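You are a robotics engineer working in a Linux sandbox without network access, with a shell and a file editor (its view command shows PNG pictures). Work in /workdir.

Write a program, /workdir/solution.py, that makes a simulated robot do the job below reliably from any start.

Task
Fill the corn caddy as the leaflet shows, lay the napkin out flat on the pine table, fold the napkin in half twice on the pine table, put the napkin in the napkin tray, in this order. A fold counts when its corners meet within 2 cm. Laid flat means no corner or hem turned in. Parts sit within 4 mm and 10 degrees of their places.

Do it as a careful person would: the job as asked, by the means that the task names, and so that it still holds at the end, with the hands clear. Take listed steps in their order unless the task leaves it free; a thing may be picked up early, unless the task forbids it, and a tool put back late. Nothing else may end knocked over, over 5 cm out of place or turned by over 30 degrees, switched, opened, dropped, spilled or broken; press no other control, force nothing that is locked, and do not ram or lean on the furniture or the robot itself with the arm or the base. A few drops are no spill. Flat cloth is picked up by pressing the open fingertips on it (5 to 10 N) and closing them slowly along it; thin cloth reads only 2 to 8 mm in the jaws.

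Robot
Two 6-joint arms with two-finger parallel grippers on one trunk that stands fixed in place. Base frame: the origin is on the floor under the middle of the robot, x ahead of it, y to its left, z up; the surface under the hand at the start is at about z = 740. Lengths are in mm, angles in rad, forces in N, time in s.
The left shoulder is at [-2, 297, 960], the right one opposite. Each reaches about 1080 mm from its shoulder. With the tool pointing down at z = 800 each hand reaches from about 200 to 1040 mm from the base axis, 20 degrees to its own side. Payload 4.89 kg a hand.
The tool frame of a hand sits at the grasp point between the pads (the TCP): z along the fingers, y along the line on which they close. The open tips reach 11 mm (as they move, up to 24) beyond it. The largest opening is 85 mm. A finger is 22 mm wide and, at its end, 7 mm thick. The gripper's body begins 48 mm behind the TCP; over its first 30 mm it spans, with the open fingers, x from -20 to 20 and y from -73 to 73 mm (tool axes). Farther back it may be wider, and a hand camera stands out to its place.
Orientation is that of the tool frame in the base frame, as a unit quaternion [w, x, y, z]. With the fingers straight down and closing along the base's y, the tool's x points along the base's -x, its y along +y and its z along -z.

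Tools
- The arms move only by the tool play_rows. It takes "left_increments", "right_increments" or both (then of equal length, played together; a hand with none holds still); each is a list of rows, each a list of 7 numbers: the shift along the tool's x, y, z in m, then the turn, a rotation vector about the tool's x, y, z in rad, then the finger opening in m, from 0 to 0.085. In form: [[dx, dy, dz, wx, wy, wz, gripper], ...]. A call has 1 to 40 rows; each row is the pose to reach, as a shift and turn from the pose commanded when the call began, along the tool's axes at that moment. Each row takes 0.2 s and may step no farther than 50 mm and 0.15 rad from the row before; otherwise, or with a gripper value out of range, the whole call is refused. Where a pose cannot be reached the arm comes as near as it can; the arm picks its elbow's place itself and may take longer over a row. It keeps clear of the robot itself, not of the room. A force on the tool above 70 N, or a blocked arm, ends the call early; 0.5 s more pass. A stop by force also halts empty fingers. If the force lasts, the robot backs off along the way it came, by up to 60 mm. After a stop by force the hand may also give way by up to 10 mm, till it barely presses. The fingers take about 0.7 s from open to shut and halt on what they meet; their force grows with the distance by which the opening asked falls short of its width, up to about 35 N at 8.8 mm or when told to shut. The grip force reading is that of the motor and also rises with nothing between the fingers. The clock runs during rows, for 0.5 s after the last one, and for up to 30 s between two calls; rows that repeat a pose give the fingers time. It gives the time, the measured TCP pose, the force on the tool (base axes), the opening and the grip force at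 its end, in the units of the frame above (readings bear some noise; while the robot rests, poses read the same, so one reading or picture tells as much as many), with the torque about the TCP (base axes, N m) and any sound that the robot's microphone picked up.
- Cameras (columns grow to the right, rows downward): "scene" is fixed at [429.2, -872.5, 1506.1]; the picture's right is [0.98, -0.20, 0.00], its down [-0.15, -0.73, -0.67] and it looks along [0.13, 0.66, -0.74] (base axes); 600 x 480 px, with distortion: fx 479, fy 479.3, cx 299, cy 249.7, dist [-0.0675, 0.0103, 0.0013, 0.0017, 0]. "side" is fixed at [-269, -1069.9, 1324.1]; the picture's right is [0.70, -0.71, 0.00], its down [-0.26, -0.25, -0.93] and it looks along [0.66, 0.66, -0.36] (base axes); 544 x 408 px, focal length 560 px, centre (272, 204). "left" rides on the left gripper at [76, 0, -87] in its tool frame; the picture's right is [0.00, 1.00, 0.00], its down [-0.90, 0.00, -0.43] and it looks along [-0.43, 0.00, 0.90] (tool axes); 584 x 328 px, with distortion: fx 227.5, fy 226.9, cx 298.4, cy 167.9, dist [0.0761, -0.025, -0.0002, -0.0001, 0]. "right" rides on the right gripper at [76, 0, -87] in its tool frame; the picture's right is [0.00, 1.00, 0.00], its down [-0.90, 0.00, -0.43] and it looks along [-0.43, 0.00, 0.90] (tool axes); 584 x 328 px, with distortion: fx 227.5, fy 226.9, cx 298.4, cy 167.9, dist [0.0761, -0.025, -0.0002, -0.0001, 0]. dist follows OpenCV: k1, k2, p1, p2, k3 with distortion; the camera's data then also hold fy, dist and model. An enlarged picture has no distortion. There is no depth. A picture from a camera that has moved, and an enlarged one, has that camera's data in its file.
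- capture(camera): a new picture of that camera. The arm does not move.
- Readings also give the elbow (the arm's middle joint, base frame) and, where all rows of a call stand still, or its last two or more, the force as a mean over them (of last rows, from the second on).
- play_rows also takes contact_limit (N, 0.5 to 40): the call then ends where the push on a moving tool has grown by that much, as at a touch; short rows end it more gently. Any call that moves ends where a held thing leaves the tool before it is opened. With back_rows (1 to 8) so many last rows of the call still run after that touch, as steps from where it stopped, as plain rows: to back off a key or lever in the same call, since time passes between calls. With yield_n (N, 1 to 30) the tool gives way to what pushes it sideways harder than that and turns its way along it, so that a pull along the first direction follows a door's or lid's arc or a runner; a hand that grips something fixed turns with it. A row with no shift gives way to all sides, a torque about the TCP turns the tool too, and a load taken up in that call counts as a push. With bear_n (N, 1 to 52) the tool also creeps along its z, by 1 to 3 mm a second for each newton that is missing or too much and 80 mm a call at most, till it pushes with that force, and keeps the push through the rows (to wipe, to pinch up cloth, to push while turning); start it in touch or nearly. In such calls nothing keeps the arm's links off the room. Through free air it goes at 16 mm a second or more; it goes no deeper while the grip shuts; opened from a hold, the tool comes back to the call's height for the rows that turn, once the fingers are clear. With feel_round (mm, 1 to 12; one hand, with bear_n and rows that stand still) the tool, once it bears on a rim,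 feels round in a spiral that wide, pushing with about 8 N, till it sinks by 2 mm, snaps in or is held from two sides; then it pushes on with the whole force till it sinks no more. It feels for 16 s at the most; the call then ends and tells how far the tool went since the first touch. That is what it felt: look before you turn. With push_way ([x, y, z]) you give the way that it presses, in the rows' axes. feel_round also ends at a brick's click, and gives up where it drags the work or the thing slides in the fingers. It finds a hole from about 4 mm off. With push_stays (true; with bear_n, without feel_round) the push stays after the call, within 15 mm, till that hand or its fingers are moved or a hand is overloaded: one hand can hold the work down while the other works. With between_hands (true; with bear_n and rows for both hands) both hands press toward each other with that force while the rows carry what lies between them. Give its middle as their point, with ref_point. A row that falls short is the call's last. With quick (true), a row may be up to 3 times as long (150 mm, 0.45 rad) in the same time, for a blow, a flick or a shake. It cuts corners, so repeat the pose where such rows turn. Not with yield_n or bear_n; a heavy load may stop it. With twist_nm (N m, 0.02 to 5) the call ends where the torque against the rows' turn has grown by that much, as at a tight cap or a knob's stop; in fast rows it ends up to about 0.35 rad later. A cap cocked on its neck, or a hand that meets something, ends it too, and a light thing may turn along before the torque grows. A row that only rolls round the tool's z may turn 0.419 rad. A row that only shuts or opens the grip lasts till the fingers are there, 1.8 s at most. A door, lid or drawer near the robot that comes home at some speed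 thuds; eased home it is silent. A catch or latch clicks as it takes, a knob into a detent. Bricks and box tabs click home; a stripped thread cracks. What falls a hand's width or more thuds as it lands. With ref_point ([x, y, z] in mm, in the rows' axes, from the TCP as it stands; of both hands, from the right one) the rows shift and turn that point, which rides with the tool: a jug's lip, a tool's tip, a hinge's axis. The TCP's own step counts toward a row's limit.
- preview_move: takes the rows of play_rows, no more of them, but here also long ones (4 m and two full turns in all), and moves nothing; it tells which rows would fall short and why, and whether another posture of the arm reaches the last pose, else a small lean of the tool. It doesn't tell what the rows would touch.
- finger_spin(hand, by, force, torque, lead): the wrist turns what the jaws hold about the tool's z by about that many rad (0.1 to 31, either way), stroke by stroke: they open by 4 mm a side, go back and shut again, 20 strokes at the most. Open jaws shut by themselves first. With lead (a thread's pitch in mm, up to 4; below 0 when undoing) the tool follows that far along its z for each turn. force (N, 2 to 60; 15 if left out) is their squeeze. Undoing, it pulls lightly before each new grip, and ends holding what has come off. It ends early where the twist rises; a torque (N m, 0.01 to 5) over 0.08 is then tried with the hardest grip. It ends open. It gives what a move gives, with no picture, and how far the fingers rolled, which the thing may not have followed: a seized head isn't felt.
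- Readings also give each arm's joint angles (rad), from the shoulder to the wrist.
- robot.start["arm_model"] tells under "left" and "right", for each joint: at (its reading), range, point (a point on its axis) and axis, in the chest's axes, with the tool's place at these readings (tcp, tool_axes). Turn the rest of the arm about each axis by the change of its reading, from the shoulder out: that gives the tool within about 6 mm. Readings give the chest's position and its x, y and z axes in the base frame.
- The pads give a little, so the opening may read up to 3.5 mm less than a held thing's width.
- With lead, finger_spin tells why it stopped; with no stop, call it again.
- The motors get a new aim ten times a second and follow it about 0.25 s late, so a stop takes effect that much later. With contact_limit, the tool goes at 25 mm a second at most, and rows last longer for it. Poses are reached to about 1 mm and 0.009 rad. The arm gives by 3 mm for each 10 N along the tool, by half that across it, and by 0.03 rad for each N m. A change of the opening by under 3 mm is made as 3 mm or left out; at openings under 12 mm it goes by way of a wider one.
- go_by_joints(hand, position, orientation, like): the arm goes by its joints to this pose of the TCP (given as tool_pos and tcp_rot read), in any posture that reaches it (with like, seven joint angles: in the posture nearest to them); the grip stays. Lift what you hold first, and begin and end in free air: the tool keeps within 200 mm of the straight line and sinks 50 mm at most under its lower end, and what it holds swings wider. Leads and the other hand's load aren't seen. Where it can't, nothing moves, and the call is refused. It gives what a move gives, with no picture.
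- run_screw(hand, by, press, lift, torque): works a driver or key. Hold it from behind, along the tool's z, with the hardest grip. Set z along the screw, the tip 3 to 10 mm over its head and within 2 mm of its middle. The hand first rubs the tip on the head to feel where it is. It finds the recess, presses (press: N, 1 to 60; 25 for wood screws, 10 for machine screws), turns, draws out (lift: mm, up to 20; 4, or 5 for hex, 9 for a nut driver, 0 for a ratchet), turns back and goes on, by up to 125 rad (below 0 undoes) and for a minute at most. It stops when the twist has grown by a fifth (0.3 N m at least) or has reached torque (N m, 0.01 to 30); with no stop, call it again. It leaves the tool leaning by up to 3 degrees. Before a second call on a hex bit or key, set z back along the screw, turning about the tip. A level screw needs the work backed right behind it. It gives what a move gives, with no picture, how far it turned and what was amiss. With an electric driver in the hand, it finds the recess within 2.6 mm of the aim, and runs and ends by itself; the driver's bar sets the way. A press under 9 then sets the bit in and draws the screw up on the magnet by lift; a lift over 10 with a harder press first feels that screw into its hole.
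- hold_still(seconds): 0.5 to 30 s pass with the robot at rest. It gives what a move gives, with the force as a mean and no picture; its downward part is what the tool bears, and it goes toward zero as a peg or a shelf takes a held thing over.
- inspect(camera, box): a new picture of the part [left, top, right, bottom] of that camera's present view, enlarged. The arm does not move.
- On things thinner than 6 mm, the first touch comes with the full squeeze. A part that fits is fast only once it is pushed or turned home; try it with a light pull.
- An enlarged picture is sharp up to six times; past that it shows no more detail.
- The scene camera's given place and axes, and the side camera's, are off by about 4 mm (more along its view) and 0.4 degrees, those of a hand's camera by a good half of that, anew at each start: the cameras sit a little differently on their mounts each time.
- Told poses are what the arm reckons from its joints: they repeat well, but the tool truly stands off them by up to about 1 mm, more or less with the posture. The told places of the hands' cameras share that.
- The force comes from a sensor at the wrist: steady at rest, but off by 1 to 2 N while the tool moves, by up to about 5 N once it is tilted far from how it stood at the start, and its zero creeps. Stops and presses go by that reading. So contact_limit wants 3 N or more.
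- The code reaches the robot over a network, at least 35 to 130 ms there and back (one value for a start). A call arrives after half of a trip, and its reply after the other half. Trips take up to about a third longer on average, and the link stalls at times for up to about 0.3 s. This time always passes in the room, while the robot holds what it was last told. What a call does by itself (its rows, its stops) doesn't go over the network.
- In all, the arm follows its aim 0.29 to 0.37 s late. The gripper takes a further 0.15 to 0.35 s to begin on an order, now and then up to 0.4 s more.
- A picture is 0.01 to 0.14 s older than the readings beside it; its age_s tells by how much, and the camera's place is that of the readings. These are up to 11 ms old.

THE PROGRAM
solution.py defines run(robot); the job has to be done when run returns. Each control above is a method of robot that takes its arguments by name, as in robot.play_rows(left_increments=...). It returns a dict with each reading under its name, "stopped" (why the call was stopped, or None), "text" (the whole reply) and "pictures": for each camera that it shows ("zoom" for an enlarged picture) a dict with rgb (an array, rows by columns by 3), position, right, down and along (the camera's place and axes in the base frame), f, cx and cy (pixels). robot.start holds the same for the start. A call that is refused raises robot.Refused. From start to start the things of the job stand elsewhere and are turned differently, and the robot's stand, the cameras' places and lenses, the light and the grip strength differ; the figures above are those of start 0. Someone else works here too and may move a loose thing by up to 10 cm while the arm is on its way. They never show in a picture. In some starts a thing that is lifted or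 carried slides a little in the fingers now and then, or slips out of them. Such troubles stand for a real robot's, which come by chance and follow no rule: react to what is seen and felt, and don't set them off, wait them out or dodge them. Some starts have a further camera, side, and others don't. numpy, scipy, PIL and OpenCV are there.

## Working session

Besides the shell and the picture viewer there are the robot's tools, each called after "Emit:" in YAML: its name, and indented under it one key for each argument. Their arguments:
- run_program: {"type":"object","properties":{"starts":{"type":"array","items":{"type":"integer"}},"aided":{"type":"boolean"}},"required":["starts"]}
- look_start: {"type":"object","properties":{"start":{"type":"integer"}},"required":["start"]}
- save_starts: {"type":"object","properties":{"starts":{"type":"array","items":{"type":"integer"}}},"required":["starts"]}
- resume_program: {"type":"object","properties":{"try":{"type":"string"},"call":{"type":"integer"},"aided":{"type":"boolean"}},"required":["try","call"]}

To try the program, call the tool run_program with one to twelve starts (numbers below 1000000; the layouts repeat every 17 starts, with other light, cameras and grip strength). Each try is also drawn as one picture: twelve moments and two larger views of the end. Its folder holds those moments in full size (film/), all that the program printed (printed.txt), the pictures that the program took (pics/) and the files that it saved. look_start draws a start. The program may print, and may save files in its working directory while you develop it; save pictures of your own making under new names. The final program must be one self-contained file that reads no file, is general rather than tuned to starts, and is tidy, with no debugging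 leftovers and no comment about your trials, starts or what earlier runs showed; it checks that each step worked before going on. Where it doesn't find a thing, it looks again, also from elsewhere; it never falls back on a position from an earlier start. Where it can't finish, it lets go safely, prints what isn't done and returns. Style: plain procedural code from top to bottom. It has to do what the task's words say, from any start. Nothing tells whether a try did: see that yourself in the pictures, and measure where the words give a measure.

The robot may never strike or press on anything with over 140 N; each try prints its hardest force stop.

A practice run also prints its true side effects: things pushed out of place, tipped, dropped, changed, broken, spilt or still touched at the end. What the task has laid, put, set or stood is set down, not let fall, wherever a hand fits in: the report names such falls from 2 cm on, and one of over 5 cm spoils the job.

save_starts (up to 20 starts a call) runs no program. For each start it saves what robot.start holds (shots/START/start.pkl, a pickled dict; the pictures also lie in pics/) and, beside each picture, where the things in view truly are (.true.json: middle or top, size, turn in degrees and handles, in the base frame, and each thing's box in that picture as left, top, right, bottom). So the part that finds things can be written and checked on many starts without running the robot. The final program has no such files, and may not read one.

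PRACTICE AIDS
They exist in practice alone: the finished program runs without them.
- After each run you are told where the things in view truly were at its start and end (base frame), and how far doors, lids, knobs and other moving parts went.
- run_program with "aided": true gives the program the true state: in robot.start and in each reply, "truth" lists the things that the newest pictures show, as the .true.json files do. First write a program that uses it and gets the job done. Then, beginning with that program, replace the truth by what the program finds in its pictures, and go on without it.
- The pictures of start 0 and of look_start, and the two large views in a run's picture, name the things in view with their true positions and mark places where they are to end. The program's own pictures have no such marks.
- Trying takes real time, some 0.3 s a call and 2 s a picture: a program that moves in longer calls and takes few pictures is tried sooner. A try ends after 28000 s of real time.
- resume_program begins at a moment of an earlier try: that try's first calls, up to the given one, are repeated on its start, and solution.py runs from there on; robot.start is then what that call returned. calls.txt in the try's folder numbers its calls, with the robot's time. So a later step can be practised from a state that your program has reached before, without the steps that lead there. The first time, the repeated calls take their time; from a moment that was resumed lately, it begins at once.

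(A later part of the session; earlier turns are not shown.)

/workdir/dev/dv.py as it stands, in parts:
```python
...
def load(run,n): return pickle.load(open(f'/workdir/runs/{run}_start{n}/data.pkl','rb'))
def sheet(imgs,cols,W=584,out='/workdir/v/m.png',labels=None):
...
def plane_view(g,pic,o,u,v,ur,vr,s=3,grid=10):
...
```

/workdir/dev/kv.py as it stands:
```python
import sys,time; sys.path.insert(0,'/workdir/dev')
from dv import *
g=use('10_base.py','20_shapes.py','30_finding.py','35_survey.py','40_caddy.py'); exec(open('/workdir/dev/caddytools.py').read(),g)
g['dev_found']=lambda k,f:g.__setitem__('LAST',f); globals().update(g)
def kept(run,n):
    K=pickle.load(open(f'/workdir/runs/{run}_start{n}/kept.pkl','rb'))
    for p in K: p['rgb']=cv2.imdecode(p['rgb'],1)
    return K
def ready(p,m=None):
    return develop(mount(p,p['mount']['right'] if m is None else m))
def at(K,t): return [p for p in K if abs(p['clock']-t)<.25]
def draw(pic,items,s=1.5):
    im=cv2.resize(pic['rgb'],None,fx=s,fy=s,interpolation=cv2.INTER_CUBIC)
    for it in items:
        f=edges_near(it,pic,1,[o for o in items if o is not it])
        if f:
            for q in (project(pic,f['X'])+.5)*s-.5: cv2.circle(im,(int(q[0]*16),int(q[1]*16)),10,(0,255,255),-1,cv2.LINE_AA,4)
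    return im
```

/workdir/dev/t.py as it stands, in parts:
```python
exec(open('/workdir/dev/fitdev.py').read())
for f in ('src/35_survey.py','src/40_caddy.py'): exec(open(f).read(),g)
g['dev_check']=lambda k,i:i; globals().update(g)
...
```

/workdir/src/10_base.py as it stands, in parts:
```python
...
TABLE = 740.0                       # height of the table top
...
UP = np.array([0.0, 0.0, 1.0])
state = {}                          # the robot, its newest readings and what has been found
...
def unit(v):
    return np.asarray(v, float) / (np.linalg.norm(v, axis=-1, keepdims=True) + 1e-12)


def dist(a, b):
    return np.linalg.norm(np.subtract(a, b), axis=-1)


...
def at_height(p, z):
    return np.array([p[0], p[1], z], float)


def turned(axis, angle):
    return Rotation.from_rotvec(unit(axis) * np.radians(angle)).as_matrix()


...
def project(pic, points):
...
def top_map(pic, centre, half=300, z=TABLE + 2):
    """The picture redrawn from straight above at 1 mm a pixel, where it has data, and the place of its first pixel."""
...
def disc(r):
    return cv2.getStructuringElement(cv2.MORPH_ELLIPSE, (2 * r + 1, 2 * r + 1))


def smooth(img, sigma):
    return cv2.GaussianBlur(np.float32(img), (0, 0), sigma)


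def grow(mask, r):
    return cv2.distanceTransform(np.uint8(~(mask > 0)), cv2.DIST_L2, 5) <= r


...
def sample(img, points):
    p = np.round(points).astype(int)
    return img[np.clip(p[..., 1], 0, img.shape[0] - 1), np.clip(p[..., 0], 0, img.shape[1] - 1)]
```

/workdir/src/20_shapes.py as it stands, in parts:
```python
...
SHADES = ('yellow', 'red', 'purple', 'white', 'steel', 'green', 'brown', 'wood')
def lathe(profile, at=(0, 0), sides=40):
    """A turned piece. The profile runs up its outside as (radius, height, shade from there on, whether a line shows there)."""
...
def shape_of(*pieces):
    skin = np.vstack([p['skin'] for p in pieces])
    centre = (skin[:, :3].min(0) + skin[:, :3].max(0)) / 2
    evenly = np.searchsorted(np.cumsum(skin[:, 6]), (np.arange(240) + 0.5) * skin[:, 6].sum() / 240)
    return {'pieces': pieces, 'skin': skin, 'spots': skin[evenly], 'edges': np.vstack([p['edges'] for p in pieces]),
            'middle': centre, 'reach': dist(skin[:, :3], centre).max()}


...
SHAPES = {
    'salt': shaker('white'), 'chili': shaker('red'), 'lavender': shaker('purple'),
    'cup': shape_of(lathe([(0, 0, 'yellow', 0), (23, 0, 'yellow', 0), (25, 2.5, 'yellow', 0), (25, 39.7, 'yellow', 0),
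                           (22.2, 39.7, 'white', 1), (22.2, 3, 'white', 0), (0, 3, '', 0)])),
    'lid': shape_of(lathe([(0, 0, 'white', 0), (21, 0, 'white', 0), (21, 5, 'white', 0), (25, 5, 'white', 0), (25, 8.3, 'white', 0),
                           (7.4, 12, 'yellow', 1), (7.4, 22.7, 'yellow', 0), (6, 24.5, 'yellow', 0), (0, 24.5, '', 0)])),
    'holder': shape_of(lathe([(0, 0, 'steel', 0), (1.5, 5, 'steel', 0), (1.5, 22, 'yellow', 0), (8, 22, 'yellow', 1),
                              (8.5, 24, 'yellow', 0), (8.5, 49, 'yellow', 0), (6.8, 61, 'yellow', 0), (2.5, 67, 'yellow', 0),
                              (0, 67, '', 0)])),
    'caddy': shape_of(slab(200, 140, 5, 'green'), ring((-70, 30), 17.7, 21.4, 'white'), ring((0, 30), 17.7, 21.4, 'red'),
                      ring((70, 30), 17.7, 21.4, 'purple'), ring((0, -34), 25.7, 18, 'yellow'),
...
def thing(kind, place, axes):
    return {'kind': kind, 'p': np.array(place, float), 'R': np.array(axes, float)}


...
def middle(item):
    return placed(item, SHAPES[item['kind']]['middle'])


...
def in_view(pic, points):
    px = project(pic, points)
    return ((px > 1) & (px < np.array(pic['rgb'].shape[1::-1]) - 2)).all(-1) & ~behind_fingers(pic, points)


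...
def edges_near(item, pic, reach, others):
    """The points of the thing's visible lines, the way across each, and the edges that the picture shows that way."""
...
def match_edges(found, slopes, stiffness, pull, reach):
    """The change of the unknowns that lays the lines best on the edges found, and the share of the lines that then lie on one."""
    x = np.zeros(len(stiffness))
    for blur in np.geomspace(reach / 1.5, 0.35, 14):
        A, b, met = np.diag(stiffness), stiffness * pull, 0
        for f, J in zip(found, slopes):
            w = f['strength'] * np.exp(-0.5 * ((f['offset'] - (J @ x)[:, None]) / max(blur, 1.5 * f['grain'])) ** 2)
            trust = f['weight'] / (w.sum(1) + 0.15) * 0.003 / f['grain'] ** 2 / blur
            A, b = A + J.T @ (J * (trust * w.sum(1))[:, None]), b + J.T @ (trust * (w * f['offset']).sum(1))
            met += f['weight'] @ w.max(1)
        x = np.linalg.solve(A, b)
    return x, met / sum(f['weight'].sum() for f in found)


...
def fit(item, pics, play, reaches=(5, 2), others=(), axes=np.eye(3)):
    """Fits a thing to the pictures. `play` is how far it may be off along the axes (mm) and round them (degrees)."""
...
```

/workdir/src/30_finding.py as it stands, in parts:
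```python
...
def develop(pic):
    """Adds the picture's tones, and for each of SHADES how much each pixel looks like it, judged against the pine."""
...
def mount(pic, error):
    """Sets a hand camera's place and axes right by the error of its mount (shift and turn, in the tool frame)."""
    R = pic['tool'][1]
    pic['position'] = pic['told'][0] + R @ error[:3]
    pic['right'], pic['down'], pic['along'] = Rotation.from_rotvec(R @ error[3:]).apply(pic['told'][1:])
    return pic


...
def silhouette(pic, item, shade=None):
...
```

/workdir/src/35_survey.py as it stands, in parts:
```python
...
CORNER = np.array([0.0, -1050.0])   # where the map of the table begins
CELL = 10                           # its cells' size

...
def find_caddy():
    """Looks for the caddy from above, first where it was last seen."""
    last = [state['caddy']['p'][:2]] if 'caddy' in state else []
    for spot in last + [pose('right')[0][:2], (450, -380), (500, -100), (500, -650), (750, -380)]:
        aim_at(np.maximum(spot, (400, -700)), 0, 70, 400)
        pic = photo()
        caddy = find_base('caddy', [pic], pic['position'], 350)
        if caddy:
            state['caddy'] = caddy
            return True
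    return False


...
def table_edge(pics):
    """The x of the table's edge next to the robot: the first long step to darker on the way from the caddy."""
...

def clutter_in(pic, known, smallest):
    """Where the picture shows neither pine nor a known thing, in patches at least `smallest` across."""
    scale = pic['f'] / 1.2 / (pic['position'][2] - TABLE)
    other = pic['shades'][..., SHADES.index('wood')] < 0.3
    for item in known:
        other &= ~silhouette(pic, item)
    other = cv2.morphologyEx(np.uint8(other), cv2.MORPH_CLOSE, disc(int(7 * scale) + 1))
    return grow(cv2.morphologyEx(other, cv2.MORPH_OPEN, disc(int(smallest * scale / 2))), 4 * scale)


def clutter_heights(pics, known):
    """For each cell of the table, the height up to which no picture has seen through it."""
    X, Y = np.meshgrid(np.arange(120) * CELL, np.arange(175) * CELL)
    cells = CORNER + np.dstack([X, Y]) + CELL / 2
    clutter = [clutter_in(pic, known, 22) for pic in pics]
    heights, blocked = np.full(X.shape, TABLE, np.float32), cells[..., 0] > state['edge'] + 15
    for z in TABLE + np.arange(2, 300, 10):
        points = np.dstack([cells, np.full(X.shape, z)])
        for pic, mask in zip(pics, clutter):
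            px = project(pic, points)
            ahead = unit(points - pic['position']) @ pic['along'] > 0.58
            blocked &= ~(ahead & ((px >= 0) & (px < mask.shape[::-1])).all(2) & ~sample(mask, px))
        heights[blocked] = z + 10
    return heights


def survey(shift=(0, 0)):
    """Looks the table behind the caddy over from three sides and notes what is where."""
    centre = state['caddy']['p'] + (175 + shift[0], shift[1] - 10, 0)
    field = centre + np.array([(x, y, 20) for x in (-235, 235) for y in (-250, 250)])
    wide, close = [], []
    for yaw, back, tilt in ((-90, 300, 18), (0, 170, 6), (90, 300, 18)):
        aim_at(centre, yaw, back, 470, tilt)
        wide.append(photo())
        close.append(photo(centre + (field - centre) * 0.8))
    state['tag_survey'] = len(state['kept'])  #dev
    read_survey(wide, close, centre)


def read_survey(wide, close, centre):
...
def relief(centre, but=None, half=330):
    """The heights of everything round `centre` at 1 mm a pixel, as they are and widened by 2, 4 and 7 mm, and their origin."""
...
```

View /workdir/v/m.png

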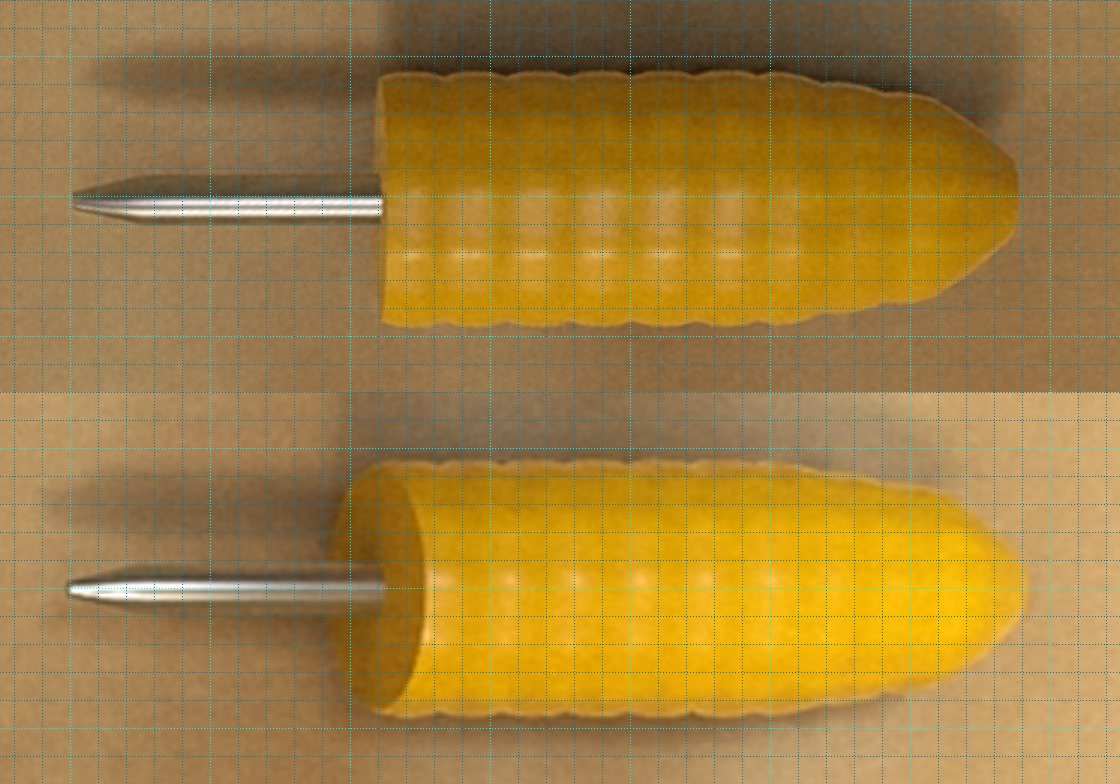

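```bash
cd /workdir && python3 - <<'E'
s=open('src/20_shapes.py').read()
a=s.index("    'holder': shape_of"); b=s.index("    'caddy': shape_of")
s=s[:a]+"""    'holder': shape_of(lathe([(0, 0, 'steel', 0), (0.4, 0, 'steel', 0), (1.6, 5, 'steel', 0), (1.6, 22, 'yellow', 0),
                              (8.7, 22, 'yellow', 1), (8.85, 23, 'yellow', 0), (8.85, 50.5, 'yellow', 0), (7.5, 58.5, 'yellow', 0),
                              (7, 61.5, 'yellow', 0), (2.4, 67, 'yellow', 0), (0, 67, '', 0)])),
"""+s[b:]
open('src/20_shapes.py','w').write(s)
E
cat > dev/t3.py <<'E'
exec(open('/workdir/dev/kv.py').read())
K=kept('022',0); ims=[]
for i,p in enumerate(K):
    if p['opening']>20 or p['opening']<16.5 or abs(p['tool'][1][2,2])>.8: continue
    ready(p); tp,R=p['tool']
    t=min([t for t in p['truth'] if t['name']=='corn holder'],key=lambda t:dist(t['centre'],tp))
    it=thing('holder',np.array(t['centre'])-33.5*UP,np.eye(3))
    out=''
    for d in (-4,0,4):
        f=fit({**it,'p':it['p']+[0,d,0]},[p],(5,.7,5,1,6,1),(4,2,1.5),axes=R)
        out+=' | %.2f %s tip %s ax %s'%(f['met'],(middle(f)-t['centre']).round(1),(f['p']-tp).round(1)[1:],np.degrees(f['R'][1,2]).round(1))
    print(i,round(p['clock']),int(p['f']),t['tilt'],t['yaw'],out)
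    if i in (61,62): ims.append(draw(p,[f],3)[:,500:1250])
sheet(ims,2,600)
E
python3 dev/t3.py
```

```text
60 245 227 1 137.0  | 0.81 [ 0.3 -2.4 -0.5] tip [-20.7 -52.2] ax 0.2 | 0.84 [ 0.4 -0.9 -0.3] tip [-18.9 -52. ] ax -0.4 | 0.79 [ 0.4  0.6 -0.1] tip [-17.1 -51.8] ax -1.0
61 245 460 1 137.0  | 0.84 [ 0.7 -0.3 -0.2] tip [-18.2 -51.9] ax -0.4 | 0.87 [ 0.7  0.3 -0.1] tip [-17.4 -51.8] ax -0.9 | 0.88 [ 0.7  0.8 -0.1] tip [-16.6 -51.8] ax -1.3
62 247 324 1 137.0  | 0.71 [ 0.  -0.  -0.3] tip [-19.4 -51.7] ax -0.5 | 0.75 [ 0.1  1.1 -0.2] tip [-17.9 -51.6] ax -1.3 | 0.75 [ 0.1  2.1 -0.1] tip [-16.5 -51.5] ax -2.0
63 251 227 3 136.0  | 0.77 [ 0.5 -2.2 -0.6] tip [-22.1 -50.8] ax 0.9 | 0.80 [ 0.5 -0.4 -0.4] tip [-20.1 -50.6] ax 0.4 | 0.76 [ 0.5  1.3 -0.2] tip [-18.  -50.4] ax -0.3
64 251 454 3 136.0  | 0.84 [ 0.8  0.1 -0.4] tip [-20.1 -50.6] ax 1.3 | 0.86 [ 0.8  0.6 -0.4] tip [-19.3 -50.6] ax 0.9 | 0.86 [ 0.8  1.2 -0.3] tip [-18.4 -50.5] ax 0.4
65 253 320 3 136.0  | 0.71 [ 0.3 -0.5 -0.3] tip [-20.4 -50.6] ax 0.7 | 0.76 [ 0.4  0.6 -0.2] tip [-19.  -50.5] ax 0.1 | 0.76 [ 0.4  1.6 -0.2] tip [-17.4 -50.5] ax -0.7
78 334 227 0 11.0  | 0.72 [ 0.5 -2.2  0.1] tip [-21.6 -53. ] ax 0.2 | 0.77 [ 0.6 -0.5  0.4] tip [-19.5 -52.7] ax -0.5 | 0.73 [0.6 1.1 0.6] tip [-17.6 -52.5] ax -1.0
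79 334 465 0 11.0  | 0.83 [0.7 0.3 0.5] tip [-18.7 -52.6] ax -0.6 | 0.86 [0.7 0.8 0.5] tip [-17.9 -52.6] ax -0.9 | 0.86 [0.7 1.3 0.6] tip [-17.2 -52.5] ax -1.3
80 336 329 1 11.0  | 0.69 [ 0.2 -0.4 -0.4] tip [-19.9 -52.3] ax -0.4 | 0.73 [ 0.2  0.5 -0.3] tip [-18.6 -52.2] ax -1.0 | 0.73 [ 0.2  1.4 -0.2] tip [-17.4 -52.1] ax -1.5
81 340 227 5 11.0  | 0.79 [ 0.3 -1.7 -0.7] tip [-22.7 -51.4] ax 1.0 | 0.83 [ 0.4 -0.  -0.5] tip [-20.7 -51.2] ax 0.5 | 0.80 [ 0.4  1.7 -0.4] tip [-18.3 -51.1] ax -0.5
82 340 457 5 11.0  | 0.86 [ 0.5  0.1 -0.5] tip [-21.6 -51.2] ax 2.1 | 0.88 [ 0.5  0.7 -0.5] tip [-20.8 -51.2] ax 1.8 | 0.88 [ 0.6  1.4 -0.4] tip [-19.6 -51.1] ax 1.1
83 342 323 5 11.0  | 0.68 [ 0.4 -0.4 -0.1] tip [-21.5 -51.5] ax 1.1 | 0.72 [ 0.4  0.7 -0. ] tip [-20.1 -51.4] ax 0.6 | 0.74 [0.5 2.  0. ] tip [-18.  -51.4] ax -0.8
```

```bash
cd /workdir && python3 - <<'E'
s=open('src/20_shapes.py').read()
s=s.replace("for blur in np.geomspace(reach / 1.5, 0.35, 14):","for blur in np.geomspace(reach / 1.5, 0.25, 16):")
s=s.replace("* 0.003 / f['grain'] ** 2 / blur\n","* 0.01 / (f['grain'] * blur) ** 2\n")
open('src/20_shapes.py','w').write(s)
E
python3 dev/t3.py; python3 dev/t.py | grep -v '^    '
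```

```text
60 245 227 1 137.0  | 0.89 [ 0.5 -1.1 -0.4] tip [-18.5 -52.1] ax -1.5 | 0.89 [ 0.5 -1.  -0.3] tip [-18.2 -52. ] ax -1.6 | 0.89 [ 0.5 -0.8 -0.3] tip [-18. -52.] ax -1.8
61 245 460 1 137.0  | 0.86 [ 0.8  0.7 -0.1] tip [-16.4 -51.8] ax -1.9 | 0.86 [ 0.8  0.7 -0.1] tip [-16.4 -51.8] ax -1.9 | 0.86 [ 0.8  0.7 -0.1] tip [-16.3 -51.8] ax -2.0
62 247 324 1 137.0  | 0.74 [ 0.1  2.  -0.2] tip [-15.8 -51.5] ax -3.3 | 0.74 [ 0.1  2.1 -0.2] tip [-15.4 -51.5] ax -3.7 | 0.75 [ 0.1  2.6 -0.1] tip [-14.4 -51.4] ax -4.6
63 251 227 3 136.0  | 0.89 [ 0.8 -0.9 -0.4] tip [-21.2 -50.6] ax 1.5 | 0.89 [ 0.8 -0.7 -0.4] tip [-20.9 -50.6] ax 1.4 | 0.89 [ 0.8 -0.6 -0.4] tip [-20.8 -50.6] ax 1.3
64 251 454 3 136.0  | 0.87 [ 1.   0.8 -0.3] tip [-19.3 -50.5] ax 1.2 | 0.87 [ 1.   0.8 -0.3] tip [-19.2 -50.5] ax 1.1 | 0.87 [ 1.   0.9 -0.3] tip [-19.2 -50.5] ax 1.1
65 253 320 3 136.0  | 0.76 [ 0.5  0.9 -0.2] tip [-18.6 -50.5] ax -0.1 | 0.76 [ 0.5  1.  -0.2] tip [-18.4 -50.5] ax -0.3 | 0.76 [ 0.5  1.1 -0.2] tip [-18.2 -50.5] ax -0.4
78 334 227 0 11.0  | 0.88 [ 0.9 -0.3  0.4] tip [-18.5 -52.7] ax -1.9 | 0.88 [ 0.9 -0.2  0.4] tip [-18.3 -52.7] ax -2.0 | 0.88 [ 0.9 -0.   0.4] tip [-18.1 -52.6] ax -2.1
79 334 465 0 11.0  | 0.84 [0.8 1.1 0.6] tip [-17.1 -52.5] ax -1.9 | 0.84 [0.8 1.2 0.6] tip [-17.  -52.5] ax -1.9 | 0.84 [0.8 1.2 0.6] tip [-17.  -52.5] ax -1.9
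80 336 329 1 11.0  | 0.71 [ 0.2  1.  -0.3] tip [-17.4 -52.1] ax -2.4 | 0.71 [ 0.3  1.  -0.3] tip [-17.2 -52.1] ax -2.5 | 0.71 [ 0.3  1.2 -0.2] tip [-17.  -52.1] ax -2.7
81 340 227 5 11.0  | 0.88 [ 0.5 -0.3 -0.5] tip [-21.8 -51.2] ax 1.9 | 0.87 [ 0.5 -0.2 -0.5] tip [-21.6 -51.2] ax 1.8 | 0.88 [ 0.5 -0.1 -0.5] tip [-21.4 -51.2] ax 1.6
82 340 457 5 11.0  | 0.86 [ 0.6  0.8 -0.4] tip [-21.3 -51.1] ax 2.8 | 0.86 [ 0.6  0.8 -0.4] tip [-21.2 -51.1] ax 2.8 | 0.86 [ 0.6  0.8 -0.4] tip [-21.2 -51.1] ax 2.7
83 342 323 5 11.0  | 0.76 [ 0.6  1.  -0. ] tip [-20.  -51.4] ax 0.8 | 0.75 [ 0.6  1.1 -0. ] tip [-19.7 -51.4] ax 0.6 | 0.76 [0.6 1.3 0. ] tip [-19.2 -51.4] ax 0.2
0  ca 84/76 bo 70/79 cu 64/82 li 91/95 la 64/73 ch 61/76 ho 77/95 ho 70/97 sa 68/58 349.9201907062882 7.3
1  ca 85/75 bo 75/80 cu 60/83 li 85/94 la 64/59 ch 59/89 ho 77/97 ho 77/96 sa 76/88 399.57166120871 7.7
4  ca 84/75 bo 72/81 cu 60/79!3,6 li 90/92 la 61/56 ch 67/90 ho 74/92!2,6 ho 73/93 sa 70/86 398.79936279515067 7.4
5  ca 83/76 bo 74/78 cu 54/74 li 89/90 la 65/69 ch 67/82 ho 74/96 ho 70/98 sa 78/91 399.057602855811 7.0
7  ca 77/74 bo 70/70 cu 57/73!3,2 li 82/93 la 59/52 ch 59/87 ho 69/97 ho 58/85 sa 63/72 398.83267728663594 7.5
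9  ca 85/75 bo 75/80 cu 64/89 li 91/92 la 73/87 ch 69/90 ho 78/93 ho 73/96 sa 69/56 298.1661323352444 6.7
10  ca 85/77 bo 77/70 cu 59/82 li 92/92 la 70/86 ch 66/80 ho 79/97 ho 80/94 sa 74/64 248.99725051925384 7.1
11  ca 83/75 bo 73/77 cu 69/80 li 90/91 la 60/54 ch 70/90 ho 76/95 ho 75/97 sa 66/58 199.2757045603375 6.6
13  ca 83/77 bo 73/78 cu 57/73!4,5 li 88/94 la 67/70 ch 69/85 ho 86/90 ho 81/96 sa 72/60 248.78847053788564 6.7
14  ca 80/74 bo 72/75 cu 55/78 li 84/95 la 62/74 ch 57/82 ho 75/97 ho 74/96 sa 62/60 249.86945735473722 6.2
15  ca 73/73 bo 68/77 cu 54/73 li 78/93 la 67/83 ch 59/82 ho 62/93 ho 60/97 sa 55/57 350.18565814910727 6.9
16  ca 86/78 bo 75/74 cu 59/76!3,4 li 90/94 la 72/78 ch 73/83 ho 80/96 ho 77/96 sa 67/61 298.4954094929115 6.8
```

```bash
cd /workdir && cat > dev/t4.py <<'E'
exec(open('/workdir/dev/kv.py').read())
K=kept('022',0); ims=[]
for i in (61,79):
    p=ready(K[i]); tp,R=p['tool']
    t=min([t for t in p['truth'] if t['name']=='corn holder'],key=lambda t:dist(t['centre'],tp))
    it=thing('holder',np.array(t['centre'])-33.5*UP,np.eye(3))
    f=fit(it,[p],(5,.7,5,1,.01,1),(4,2,1.5),axes=R)
    a=f['R'][:,2]; v=unit(np.cross(a,p['position']-middle(f)))
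    im=plane_view(g,{**p,'rgb':np.uint8((p['rgb']/255.)**.6*255)},f['p'],a,v,(-5,75),(-14,14),s=14,grid=0)
    e=edges_near(f,p,1,[]); d=unit(e['X']-p['position']); n=np.cross(a,v); X=p['position']+d*(((f['p']-p['position'])@n)/(d@n))[:,None]
    for q in X-f['p']: cv2.circle(im,(int((q@a+5)*14),int((q@v+14)*14)),2,(0,255,255),-1)
    ims.append(im)
sheet(ims,1,1120)
E
python3 dev/t4.py
```

```text
(no output)
```

View /workdir/v/m.png

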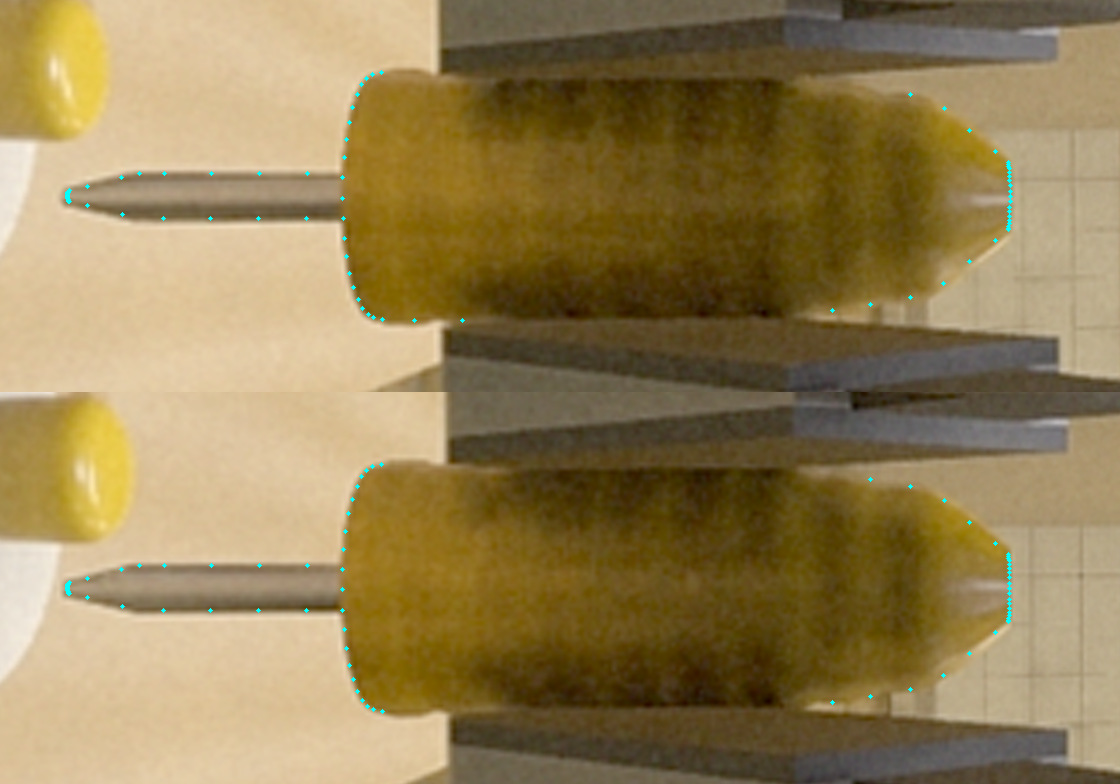

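```bash
cd /workdir && cat > dev/t3.py <<'E'
exec(open('/workdir/dev/kv.py').read())
K=kept('022',0); ims=[]
for i in (61,64,79,82,62,65,80,83): ready(K[i])
for tipz,col,top,rr in ((0,22,67,8.85),(0,21.8,67,8.85),(-.2,21.8,67,8.85),(0,21.7,67,8.85),(0,21.8,67,8.95)):
    SHAPES['holder']=shape_of(lathe([(0, tipz, 'steel', 0), (0.4, tipz, 'steel', 0), (1.6, 5, 'steel', 0), (1.6, col, 'yellow', 0),
                              (rr-.15, col, 'yellow', 1), (rr, 23, 'yellow', 0), (rr, 50.5, 'yellow', 0), (7.5, 58.5, 'yellow', 0),
                              (7, 61.5, 'yellow', 0), (2.4, top, 'yellow', 0), (0, top, '', 0)])); out=''
    for i in (61,64,79,82,62,65,80,83):
        p=K[i]; tp,R=p['tool']
        t=min([t for t in p['truth'] if t['name']=='corn holder'],key=lambda t:dist(t['centre'],tp))
        it=thing('holder',np.array(t['centre'])-33.5*UP,np.eye(3))
        f=fit(it,[p],(5,.7,5,1,6,1),(4,2,1.5),axes=R)
        out+=' | %.1f %.1f/%d'%((middle(f)-t['centre'])[1],np.degrees(f['R'][1,2]),t['tilt'])
    print(tipz,col,top,rr,out)
E
python3 dev/t3.py; cut -c1-150 runs/022_start0/log.txt | tail -n +121 | head -40;  cut -c1-150 runs/022_start4/log.txt | head -48 | grep -v 'caddy met\|stopped'
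```

```text
0 22 67 8.85  | 0.7 -1.9/1 | 0.8 1.1/3 | 1.2 -1.9/0 | 0.8 2.8/5 | 2.1 -3.7/1 | 1.0 -0.3/3 | 1.0 -2.5/1 | 1.1 0.6/5
0 21.8 67 8.85  | 0.4 -2.6/1 | 0.6 0.5/3 | 0.9 -2.6/0 | 0.5 2.1/5 | 1.8 -4.2/1 | 0.7 -0.9/3 | 0.8 -3.1/1 | 0.8 0.0/5
-0.2 21.8 67 8.85  | 0.3 -2.2/1 | 0.4 0.8/3 | 0.8 -2.2/0 | 0.4 2.4/5 | 1.8 -4.1/1 | 0.6 -0.6/3 | 0.7 -2.8/1 | 0.8 0.2/5
0 21.7 67 8.85  | 0.3 -2.9/1 | 0.4 0.2/3 | 0.8 -2.9/0 | 0.3 1.8/5 | 1.7 -4.5/1 | 0.6 -1.2/3 | 0.7 -3.4/1 | 0.6 -0.3/5
0 21.8 67 8.95  | 0.3 -2.5/1 | 0.5 0.5/3 | 0.8 -2.6/0 | 0.4 2.1/5 | 1.8 -4.1/1 | 0.7 -1.0/3 | 0.8 -3.2/1 | 0.8 -0.1/5
364.9 grip holder ('move', np.float64(9.5), 71, np.float64(82.25))
374.8 shut 54.7 1.9 short -0.5
383.4 examine holder met 0.35 0.33 like 0.71 moved 14.6 ERR [ 19.2 -87.3 -32.5] tilt 87/0
391.7 DETECT holder (array([ 417., -348.,  753.]), np.float64(0.41), np.float64(0.23)) [407.0, -330.0, 783.0]
399.1 examine holder met 0.71 0.00 like 0.63 moved 45.7 ERR [ -1.8 -62.5 -29.1] tilt 95/0
407.8 DETECT holder (array([ 415., -347.,  756.]), np.float64(0.42), np.float64(0.22)) [407.0, -330.0, 783.0]
415.3 examine holder met 0.76 0.88 like 0.54 moved 49.8 ERR [ -5.  -64.9 -29.3] tilt 90/0
415.3 sits 6 [-55.1  48.9   3.6] tilt 89.7
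415.3 grip holder ('move', np.float64(18.5), 132, np.float64(82.25))
423.3 shut 54.5 1.1 short 0.2
430.9 examine holder met 0.32 0.26 like 0.79 moved 37.3 ERR [ 16.3 -90.6 -33.6] tilt 93/0
439.9 DETECT holder None None
451.3 DETECT holder (array([ 408., -357.,  754.]), np.float64(0.38), np.float64(0.23)) [401.0, -338.0, 783.0]
458.9 examine holder met 0.78 0.50 like 0.58 moved 48.0 ERR [ -3.8 -65.5 -29.5] tilt 90/0
458.9 sits 6 [-56.8  48.6   3.3] tilt 89.6
458.9 grip holder ('move', np.float64(18.5), 131, np.float64(82.25))
467.5 shut 54.7 4.7 short 0.4
475.3 examine holder met 0.30 0.26 like 0.44 moved 6.9 ERR [ -3.3 -56.8 -27.3] tilt 89/0
484.1 DETECT holder None None
495.2 DETECT holder None None
505.8 DETECT holder (array([ 396., -365.,  754.]), np.float64(0.39), np.float64(0.2)) [394.0, -347.0, 783.0]
513.5 examine holder met 0.95 0.55 like 0.56 moved 43.3 ERR [  0.7 -61.4 -28.5] tilt 90/0
513.5 sits 6 [-4.6 94.7  4.2] tilt 89.5
513.5 grip holder ('move', np.float64(11.0), -49, np.float64(82.25))
523.6 shut 58.0 17.4 short 0.1
531.6 examine holder met 0.45 0.34 like 0.79 moved 3.0 ERR [  7.3 -54.8 -25.6] tilt 80/0
531.6 sits 6 [-5.3 96.   1.5] tilt 80.2
531.6 grip holder ('move', np.float64(9.8), -47, np.float64(82.25))
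538.3 stopped play_rows stopped in row 11 (right hand): the force on the tool changed by as much as was asked; the
541.3 shut 59.6 20.8 short 1.7
548.6 examine holder met 0.47 0.44 like 0.85 moved 4.5 ERR [  3.1 -52.9 -24.5] tilt 68/0
548.6 sits 6 [-11.7  99.3  -4.3] tilt 68.1
548.6 grip holder ('move', np.float64(7.8), -42, np.float64(82.25))
556.9 stopped play_rows stopped in row 4 (right hand): the held thing left the tool; the commanded pose is now the
558.6 shut 54.7 0.0 short -0.8
566.1 examine holder met 0.61 0.60 like 0.83 moved 62.6 ERR [ 30.2   4.8 -28.5] tilt 87/0
566.1 sits 6 [ 36.1 128.6   2.4] tilt 86.5
566.1 grip holder ('move', np.float64(18.1), 2, 31)
574.9 shut 2.0 0.1 short -0.1
577.7 RESULT False edge 349.7428014477753 real 1465
11.5 calib [-3.5  1.3  6.5] [-0.1  -0.01  0.2 ] [(np.float64(0.86), np.float64(0.11)), (np.float64(0.82), np.float64(0.12)), (np.float64(0.85), np.flo
29.2 examine chili met 0.74 0.74 like 0.43 moved 0.9 ERR [0.1 1.1 1.5] tilt 0/0
29.2 sits 1 [130.4 -24.1   7.2] tilt 0.2
29.2 grip chili ('seat', np.float64(0.0), 0, 48)
36.8 shut 34.1 40.9 short -0.8
39.9 held met 0.87 [0.3 0.4 0.2] turn 0.3 ERR [-0.4  0.3  0.5] tilt 1/0
41.3 held met 0.84 [ 0.7  0.3 -0. ] turn 0.2 ERR [-0.8  1.3  0.8] tilt 0/0
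44.3 seat 1 yaw 0 short 0.6 [0.3, 0.1, 0.5]
49.9 examine chili met 0.76 0.74 like 0.78 moved 1.7 ERR [-0.3  0.5  1.9] tilt 0/0
49.9 sits 1 [ 1.2 -0.2  1.2] tilt 0.1
55.0 examine lavender met 0.70 0.63 like 0.50 moved 1.3 ERR [0.3 1.3 1.3] tilt 0/0
55.0 sits 2 [209.  -65.6  -5.3] tilt 0.2
55.0 grip lavender ('seat', np.float64(0.0), 0, 48)
62.6 shut 34.1 40.5 short -0.6
65.9 held met 0.85 [-0.   0.4  0.5] turn 0.2 ERR [-0.5  0.4  0.1] tilt 0/0
67.3 held met 0.85 [ 0.4 -0.1 -0.6] turn -0.0 ERR [-0.7  1.   0.2] tilt 0/0
70.4 seat 2 yaw 0 short 0.7 [0.1, -0.4, 0.6]
76.5 examine lavender met 0.77 0.76 like 0.73 moved 1.6 ERR [0.  0.3 2. ] tilt 0/0
76.5 sits 2 [-0.2  0.6  1.4] tilt 0.2
80.5 examine salt met 0.68 0.70 like 0.34 moved 0.8 ERR [-0.1  1.2  0.7] tilt 90/90
80.5 sits 0 [132.   79.3  11.7] tilt 90.2
80.5 grip salt ('move', np.float64(4.0), 95, 48)
89.1 shut 33.6 39.9 short 0.1
97.5 put down short -0.3
104.2 examine salt met 0.72 0.70 like 0.42 moved 1.2 ERR [-0.3  1.3  1. ] tilt 91/90
104.2 sits 0 [ -62.2 -249.4   12.3] tilt 91.0
104.2 grip salt ('erect', np.float64(0.0), 0, 48)
112.0 shut 33.6 40.8 short -0.6
118.2 held met 0.79 [-1.1 -0.8  2.1] turn -1.2 ERR [ 0.1 -0.4  0.3] tilt 1/4
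121.3 put down short 0.8
128.7 examine salt met 0.72 0.67 like 0.44 moved 2.0 ERR [0.3 0.9 1. ] tilt 0/0
128.7 sits 0 [ -30.3 -247.8   -5.5] tilt 0.1
128.7 grip salt ('seat', np.float64(0.0), 0, 48)
136.5 shut 33.6 40.3 short -0.9
140.0 held met 0.78 [ 0.5  1.  -0.5] turn 0.2 ERR [0. 1. 1.] tilt 0/0
141.4 held met 0.78 [ 0.   0.1 -0.2] turn 0.2 ERR [-0.6  0.6  0.7] tilt 0/1
144.4 seat 0 yaw 0 short 1.3 [0.0, 0.0, 0.3]
```

```bash
cd /workdir && ls runs/022_start4; cat runs/022_start4/printed.txt | head; grep -n -B3 -A3 ' 190.5\| 210.0' runs/022_start4/calls.txt | cut -c1-220 | head -30; cat > dev/t4.py <<'E'
exec(open('/workdir/dev/kv.py').read())
ims=[]
for n,t in ((0,24),(4,222)):
    K=kept('022',n); idx=[i for i,p in enumerate(K) if t-12<p['clock']<t and p['f']<230][-3:]; print(idx)
    W=[ready(K[i]) for i in idx]; C=[ready(K[i+1]) for i in idx]
    c=[t for t in W[0]['truth'] if t['name']=='corn caddy'][0]
    state.update(caddy=thing('caddy',at_height(c['centre'],740),turned(UP,c['yaw'])),seated=[] if n==0 else [0,1,2,3],loose=[]); g['log']=print; state['truth']=W[0]['truth']
    read_survey(W,C,state['caddy']['p']+[175,-10,0])
    r,o=relief(state['caddy']['p']+[200,0,0],None,520); ims+=[p['rgb'] for p in (C[0],C[1])]+[cv2.applyColorMap(np.uint8(np.sqrt((r[0]-740)/300)*255),cv2.COLORMAP_TURBO)[120:920,:,::-1]]
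sheet(ims,3,520)
E
python3 dev/t4.py
```

```text
calls.txt
film
film.png
kept.pkl
log.txt
pics
printed.txt
solution.py
137-137 183.7 s play_rows
138-138 186.7 s play_rows
139-139 188.7 s play_rows
140:140 190.5 s play_rows
141-141 193.1 s play_rows
142-142 195.8 s play_rows
143-143 195.8 s inspect
--
151-151 208.8 s play_rows
152-152 208.8 s capture
153-153 208.9 s inspect
154:154 210.0 s play_rows
155-155 212.6 s play_rows
156-156 215.5 s play_rows
157-157 215.5 s capture
[5, 7, 9]
[50, 52, 54]
DETECT lid None None
```

View /workdir/v/m.png

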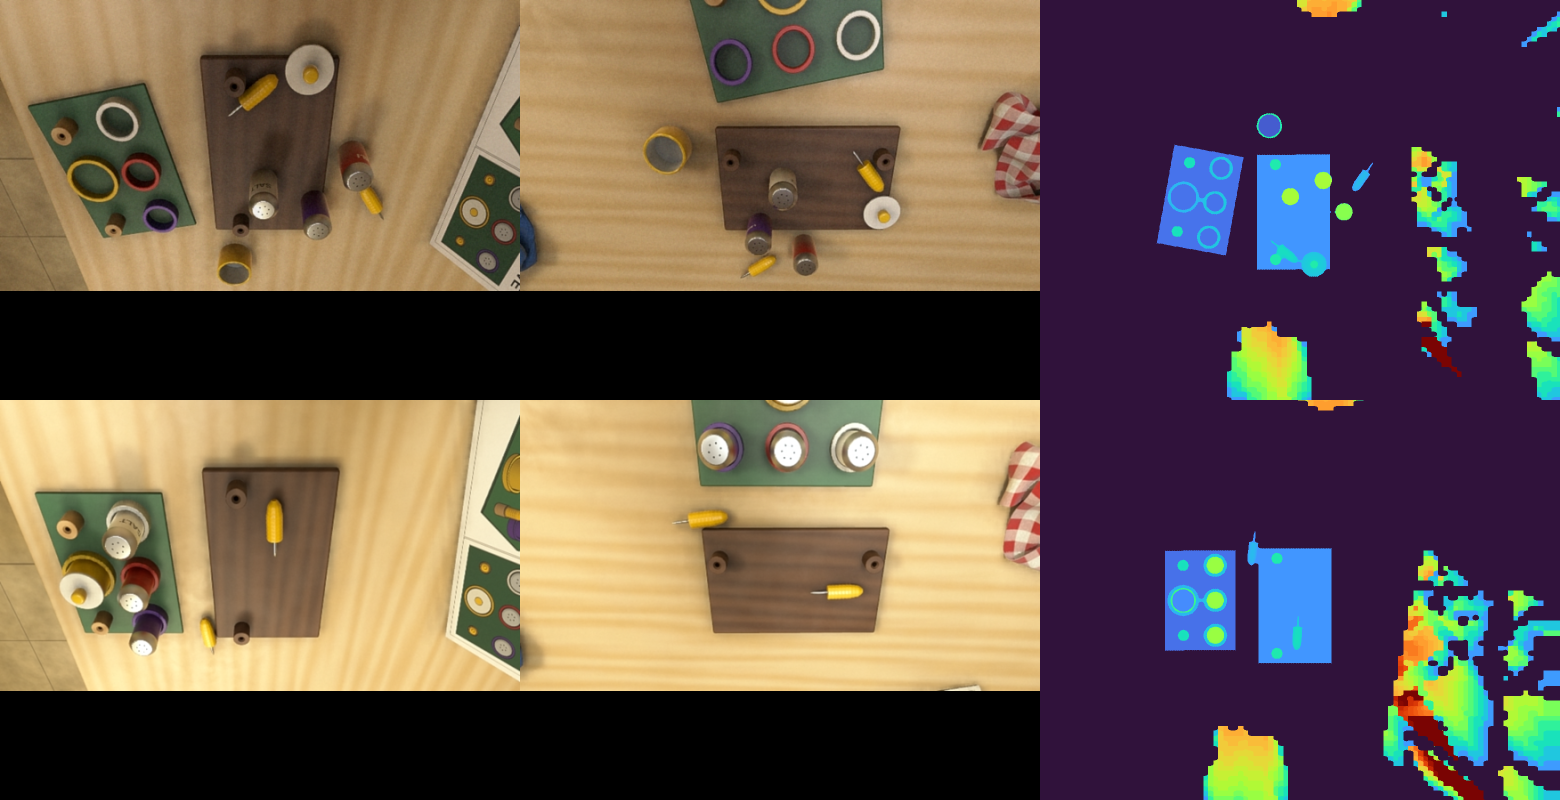

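```bash
cd /workdir && python3 - <<'E'
s=open('src/35_survey.py').read()
a=s.index('def clutter_in'); b=s.index('def survey')
s=s[:a]+'''def clutter_heights(pics, known):
    """A cautious height for each cell of the table under something large: cloth lies low, anything else rises steeply."""
    X, Y = np.meshgrid(np.arange(240), np.arange(350))
    cells = np.dstack([CORNER + (np.dstack([X, Y]) + 0.5) * CELL, np.full(X.shape, TABLE + 2)])
    covered, red, views = cells[..., 0] > state['edge'] + 15, 0, 0
    for pic in pics:
        other = pic['shades'][..., SHADES.index('wood')] < 0.4
        for item in known:
            other &= ~silhouette(pic, item)
        px = project(pic, cells)
        seen = (unit(cells - pic['position']) @ pic['along'] > 0.58) & in_view(pic, cells.reshape(-1, 3)).reshape(X.shape)
        other = cv2.morphologyEx(np.uint8(sample(other, px) | ~seen), cv2.MORPH_CLOSE, disc(2))
        covered &= cv2.morphologyEx(other, cv2.MORPH_OPEN, disc(4)) > 0
        red, views = red + seen * sample(pic['shades'][..., SHADES.index('red')], px), views + seen
    covered = cv2.morphologyEx(np.uint8(covered), cv2.MORPH_OPEN, disc(4)) > 0
    cloth = covered & grow(smooth(red / np.maximum(views, 1), 4) * covered > 0.25, 12)
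    solid = cv2.morphologyEx(np.uint8(covered & ~cloth), cv2.MORPH_CLOSE, disc(18))
    rise = np.minimum(1.6 * CELL * cv2.distanceTransform(np.uint8(grow(solid, 3)), cv2.DIST_L2, 5), 280)
    return np.float32(TABLE + np.maximum(rise, 10 * cloth))


def clutter_at(points):
    return sample(state['clutter'], (np.asarray(points)[..., :2] - CORNER) / CELL - 0.5) - TABLE


'''+s[b:]
s=s.replace("CELL = 10  ","CELL = 5   ")
open('src/35_survey.py','w').write(s)
E
cat > dev/t4.py <<'E'
exec(open('/workdir/dev/kv.py').read())
ims=[]
def show(W,bases):
    state['caddy']=bases[0]; state['edge']=table_edge(W); t0=time.time(); h=clutter_heights(W,bases); print(time.time()-t0)
    im=cv2.applyColorMap(np.uint8(np.sqrt((h-740)/300)*255),cv2.COLORMAP_TURBO)[...,::-1]
    rgb,seen,o=top_map(W[2],(600,-175),875); rgb=cv2.resize(rgb[:,275:1475],(240,350),interpolation=cv2.INTER_AREA)
    ims.append(np.where(h[...,None]>740,im//2+rgb//2,rgb)[30:300,20:])
for n,t in ((0,24),(4,222),(0,441),(4,244)):
    K=kept('022',n); idx=[i for i,p in enumerate(K) if t-12<p['clock']<t and p['f']<230][-3:]
    W=[ready(K[i]) for i in idx]
    c=[t for t in W[0]['truth'] if t['name']=='corn caddy'][0]; b=[t for t in W[0]['truth'] if t['name']=='seasoning board'][0]
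    show(W,[thing(k,at_height(c['centre'],740),turned(UP,c['yaw'])) for k,c in (('caddy',c),('board',b))])
store=pickle.load(open('dev/fit021.pkl','rb'))
for n in (1,5,7,9,10,11,14,15):
    d=load('021',n); c,items=store[n]; W=[]
    for k in (0,2,4):
        tag,pic,(p,R),tr=d[k]; pic.update(tool=(p,R),opening=85,told=np.array([pic[k] for k in ('position','right','down','along')],float)); W.append(develop(mount(pic,c)))
    show(W,[i for i in items if i['kind'] in('caddy','board')])
sheet(ims,6,290)
E
python3 dev/t4.py | tail -1
```

```text
0.5524997711181641
```

View /workdir/v/m.png

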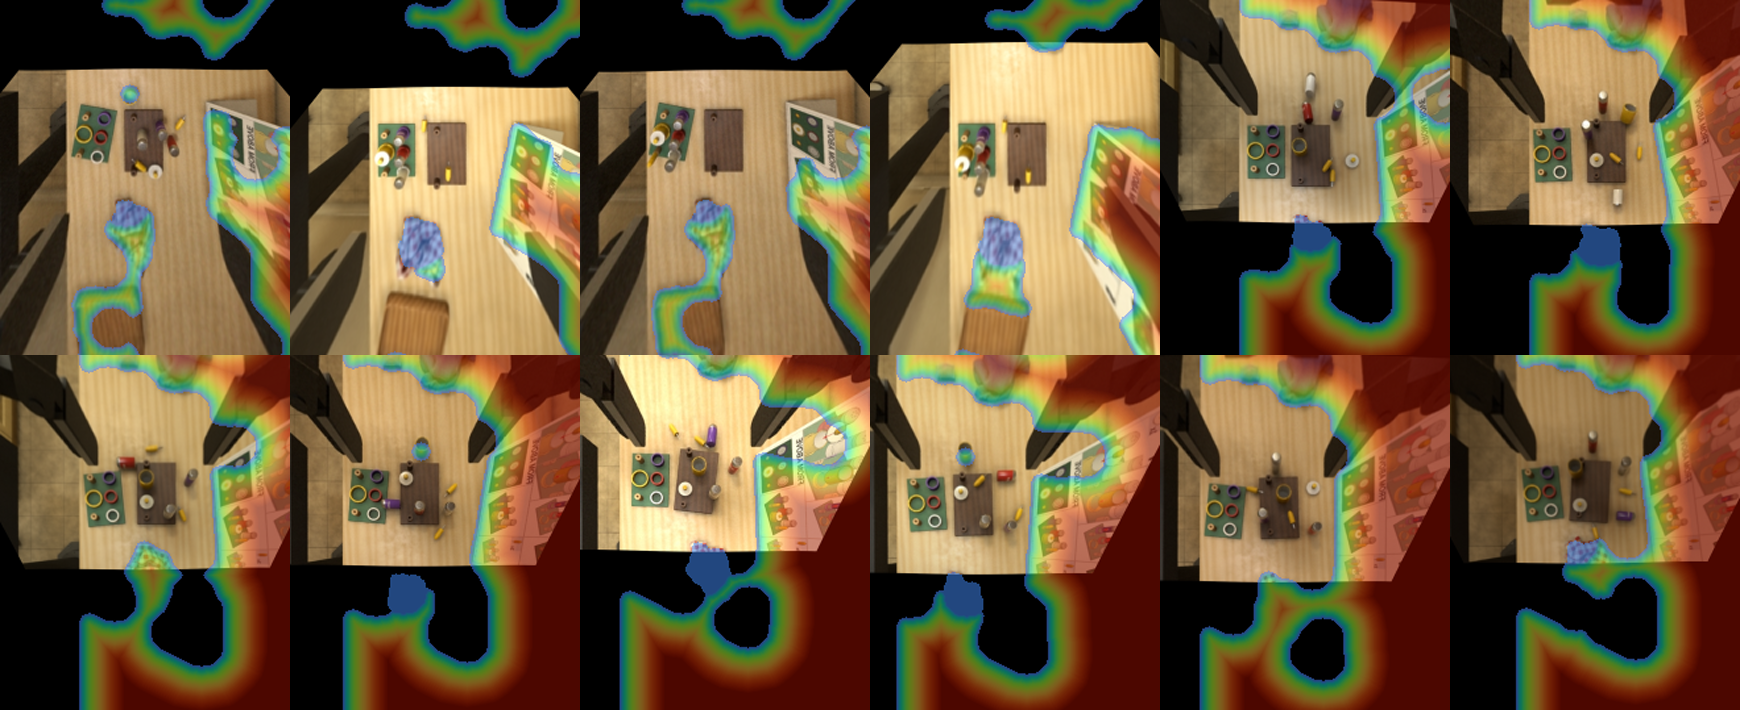

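```bash
cd /workdir && python3 - <<'E'
import json,glob,numpy as np
for n in range(17):
    T={}
    for f in glob.glob(f'shots/{n}/**/*.true.json',recursive=True):
        d=json.load(open(f)); d=d if isinstance(d,list) else d.get('things',d)
        for t in d: T[(t['name'],tuple(t.get('centre',t.get('top',[0]))))]=t
    tab=[t for t in T.values() if t['name']=='pine table'][0]; E=(tab.get('top') or tab['centre'])[0]-395
    L=[t for t in T.values() if 'leaflet' in t['name']]
    P=[t for t in T.values() if any(k in t['name'] for k in('shaker','cup','holder'))]
    print(n,E,[(round(l['centre'][0]-E),l['size'],l['yaw'],l['tilt']) for l in L],max(p['centre'][0]-E for p in P), sorted(set(t['name'] for t in T.values())-{'pine table','napkin','napkin tray','corn caddy','seasoning board','corn holder','butter cup','butter cup lid','salt shaker','chili shaker','lavender shaker','caddy leaflet'}))
E
```

```text
0 353.0 [] 430.0 []
1 403.0 [] 424.0 []
2 353.0 [] 354.0 []
3 353.0 [] 397.0 []
4 403.0 [(597, [420.0, 193.0, 265.0], -79.0, 0)] 403.0 []
5 403.0 [] 414.0 []
6 353.0 [] 397.0 []
7 403.0 [] 410.0 []
8 353.0 [] 401.0 []
9 303.0 [] 404.0 []
10 253.0 [] 425.0 []
11 203.0 [(605, [420.0, 193.0, 265.0], -86.0, 0)] 461.0 ['blue t-shirt']
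12 353.0 [] 406.0 []
13 253.0 [] 420.0 []
14 253.0 [(615, [420.0, 193.0, 265.0], -90.0, 0)] 425.0 []
15 353.0 [] 418.0 []
16 303.0 [] 417.0 []
```

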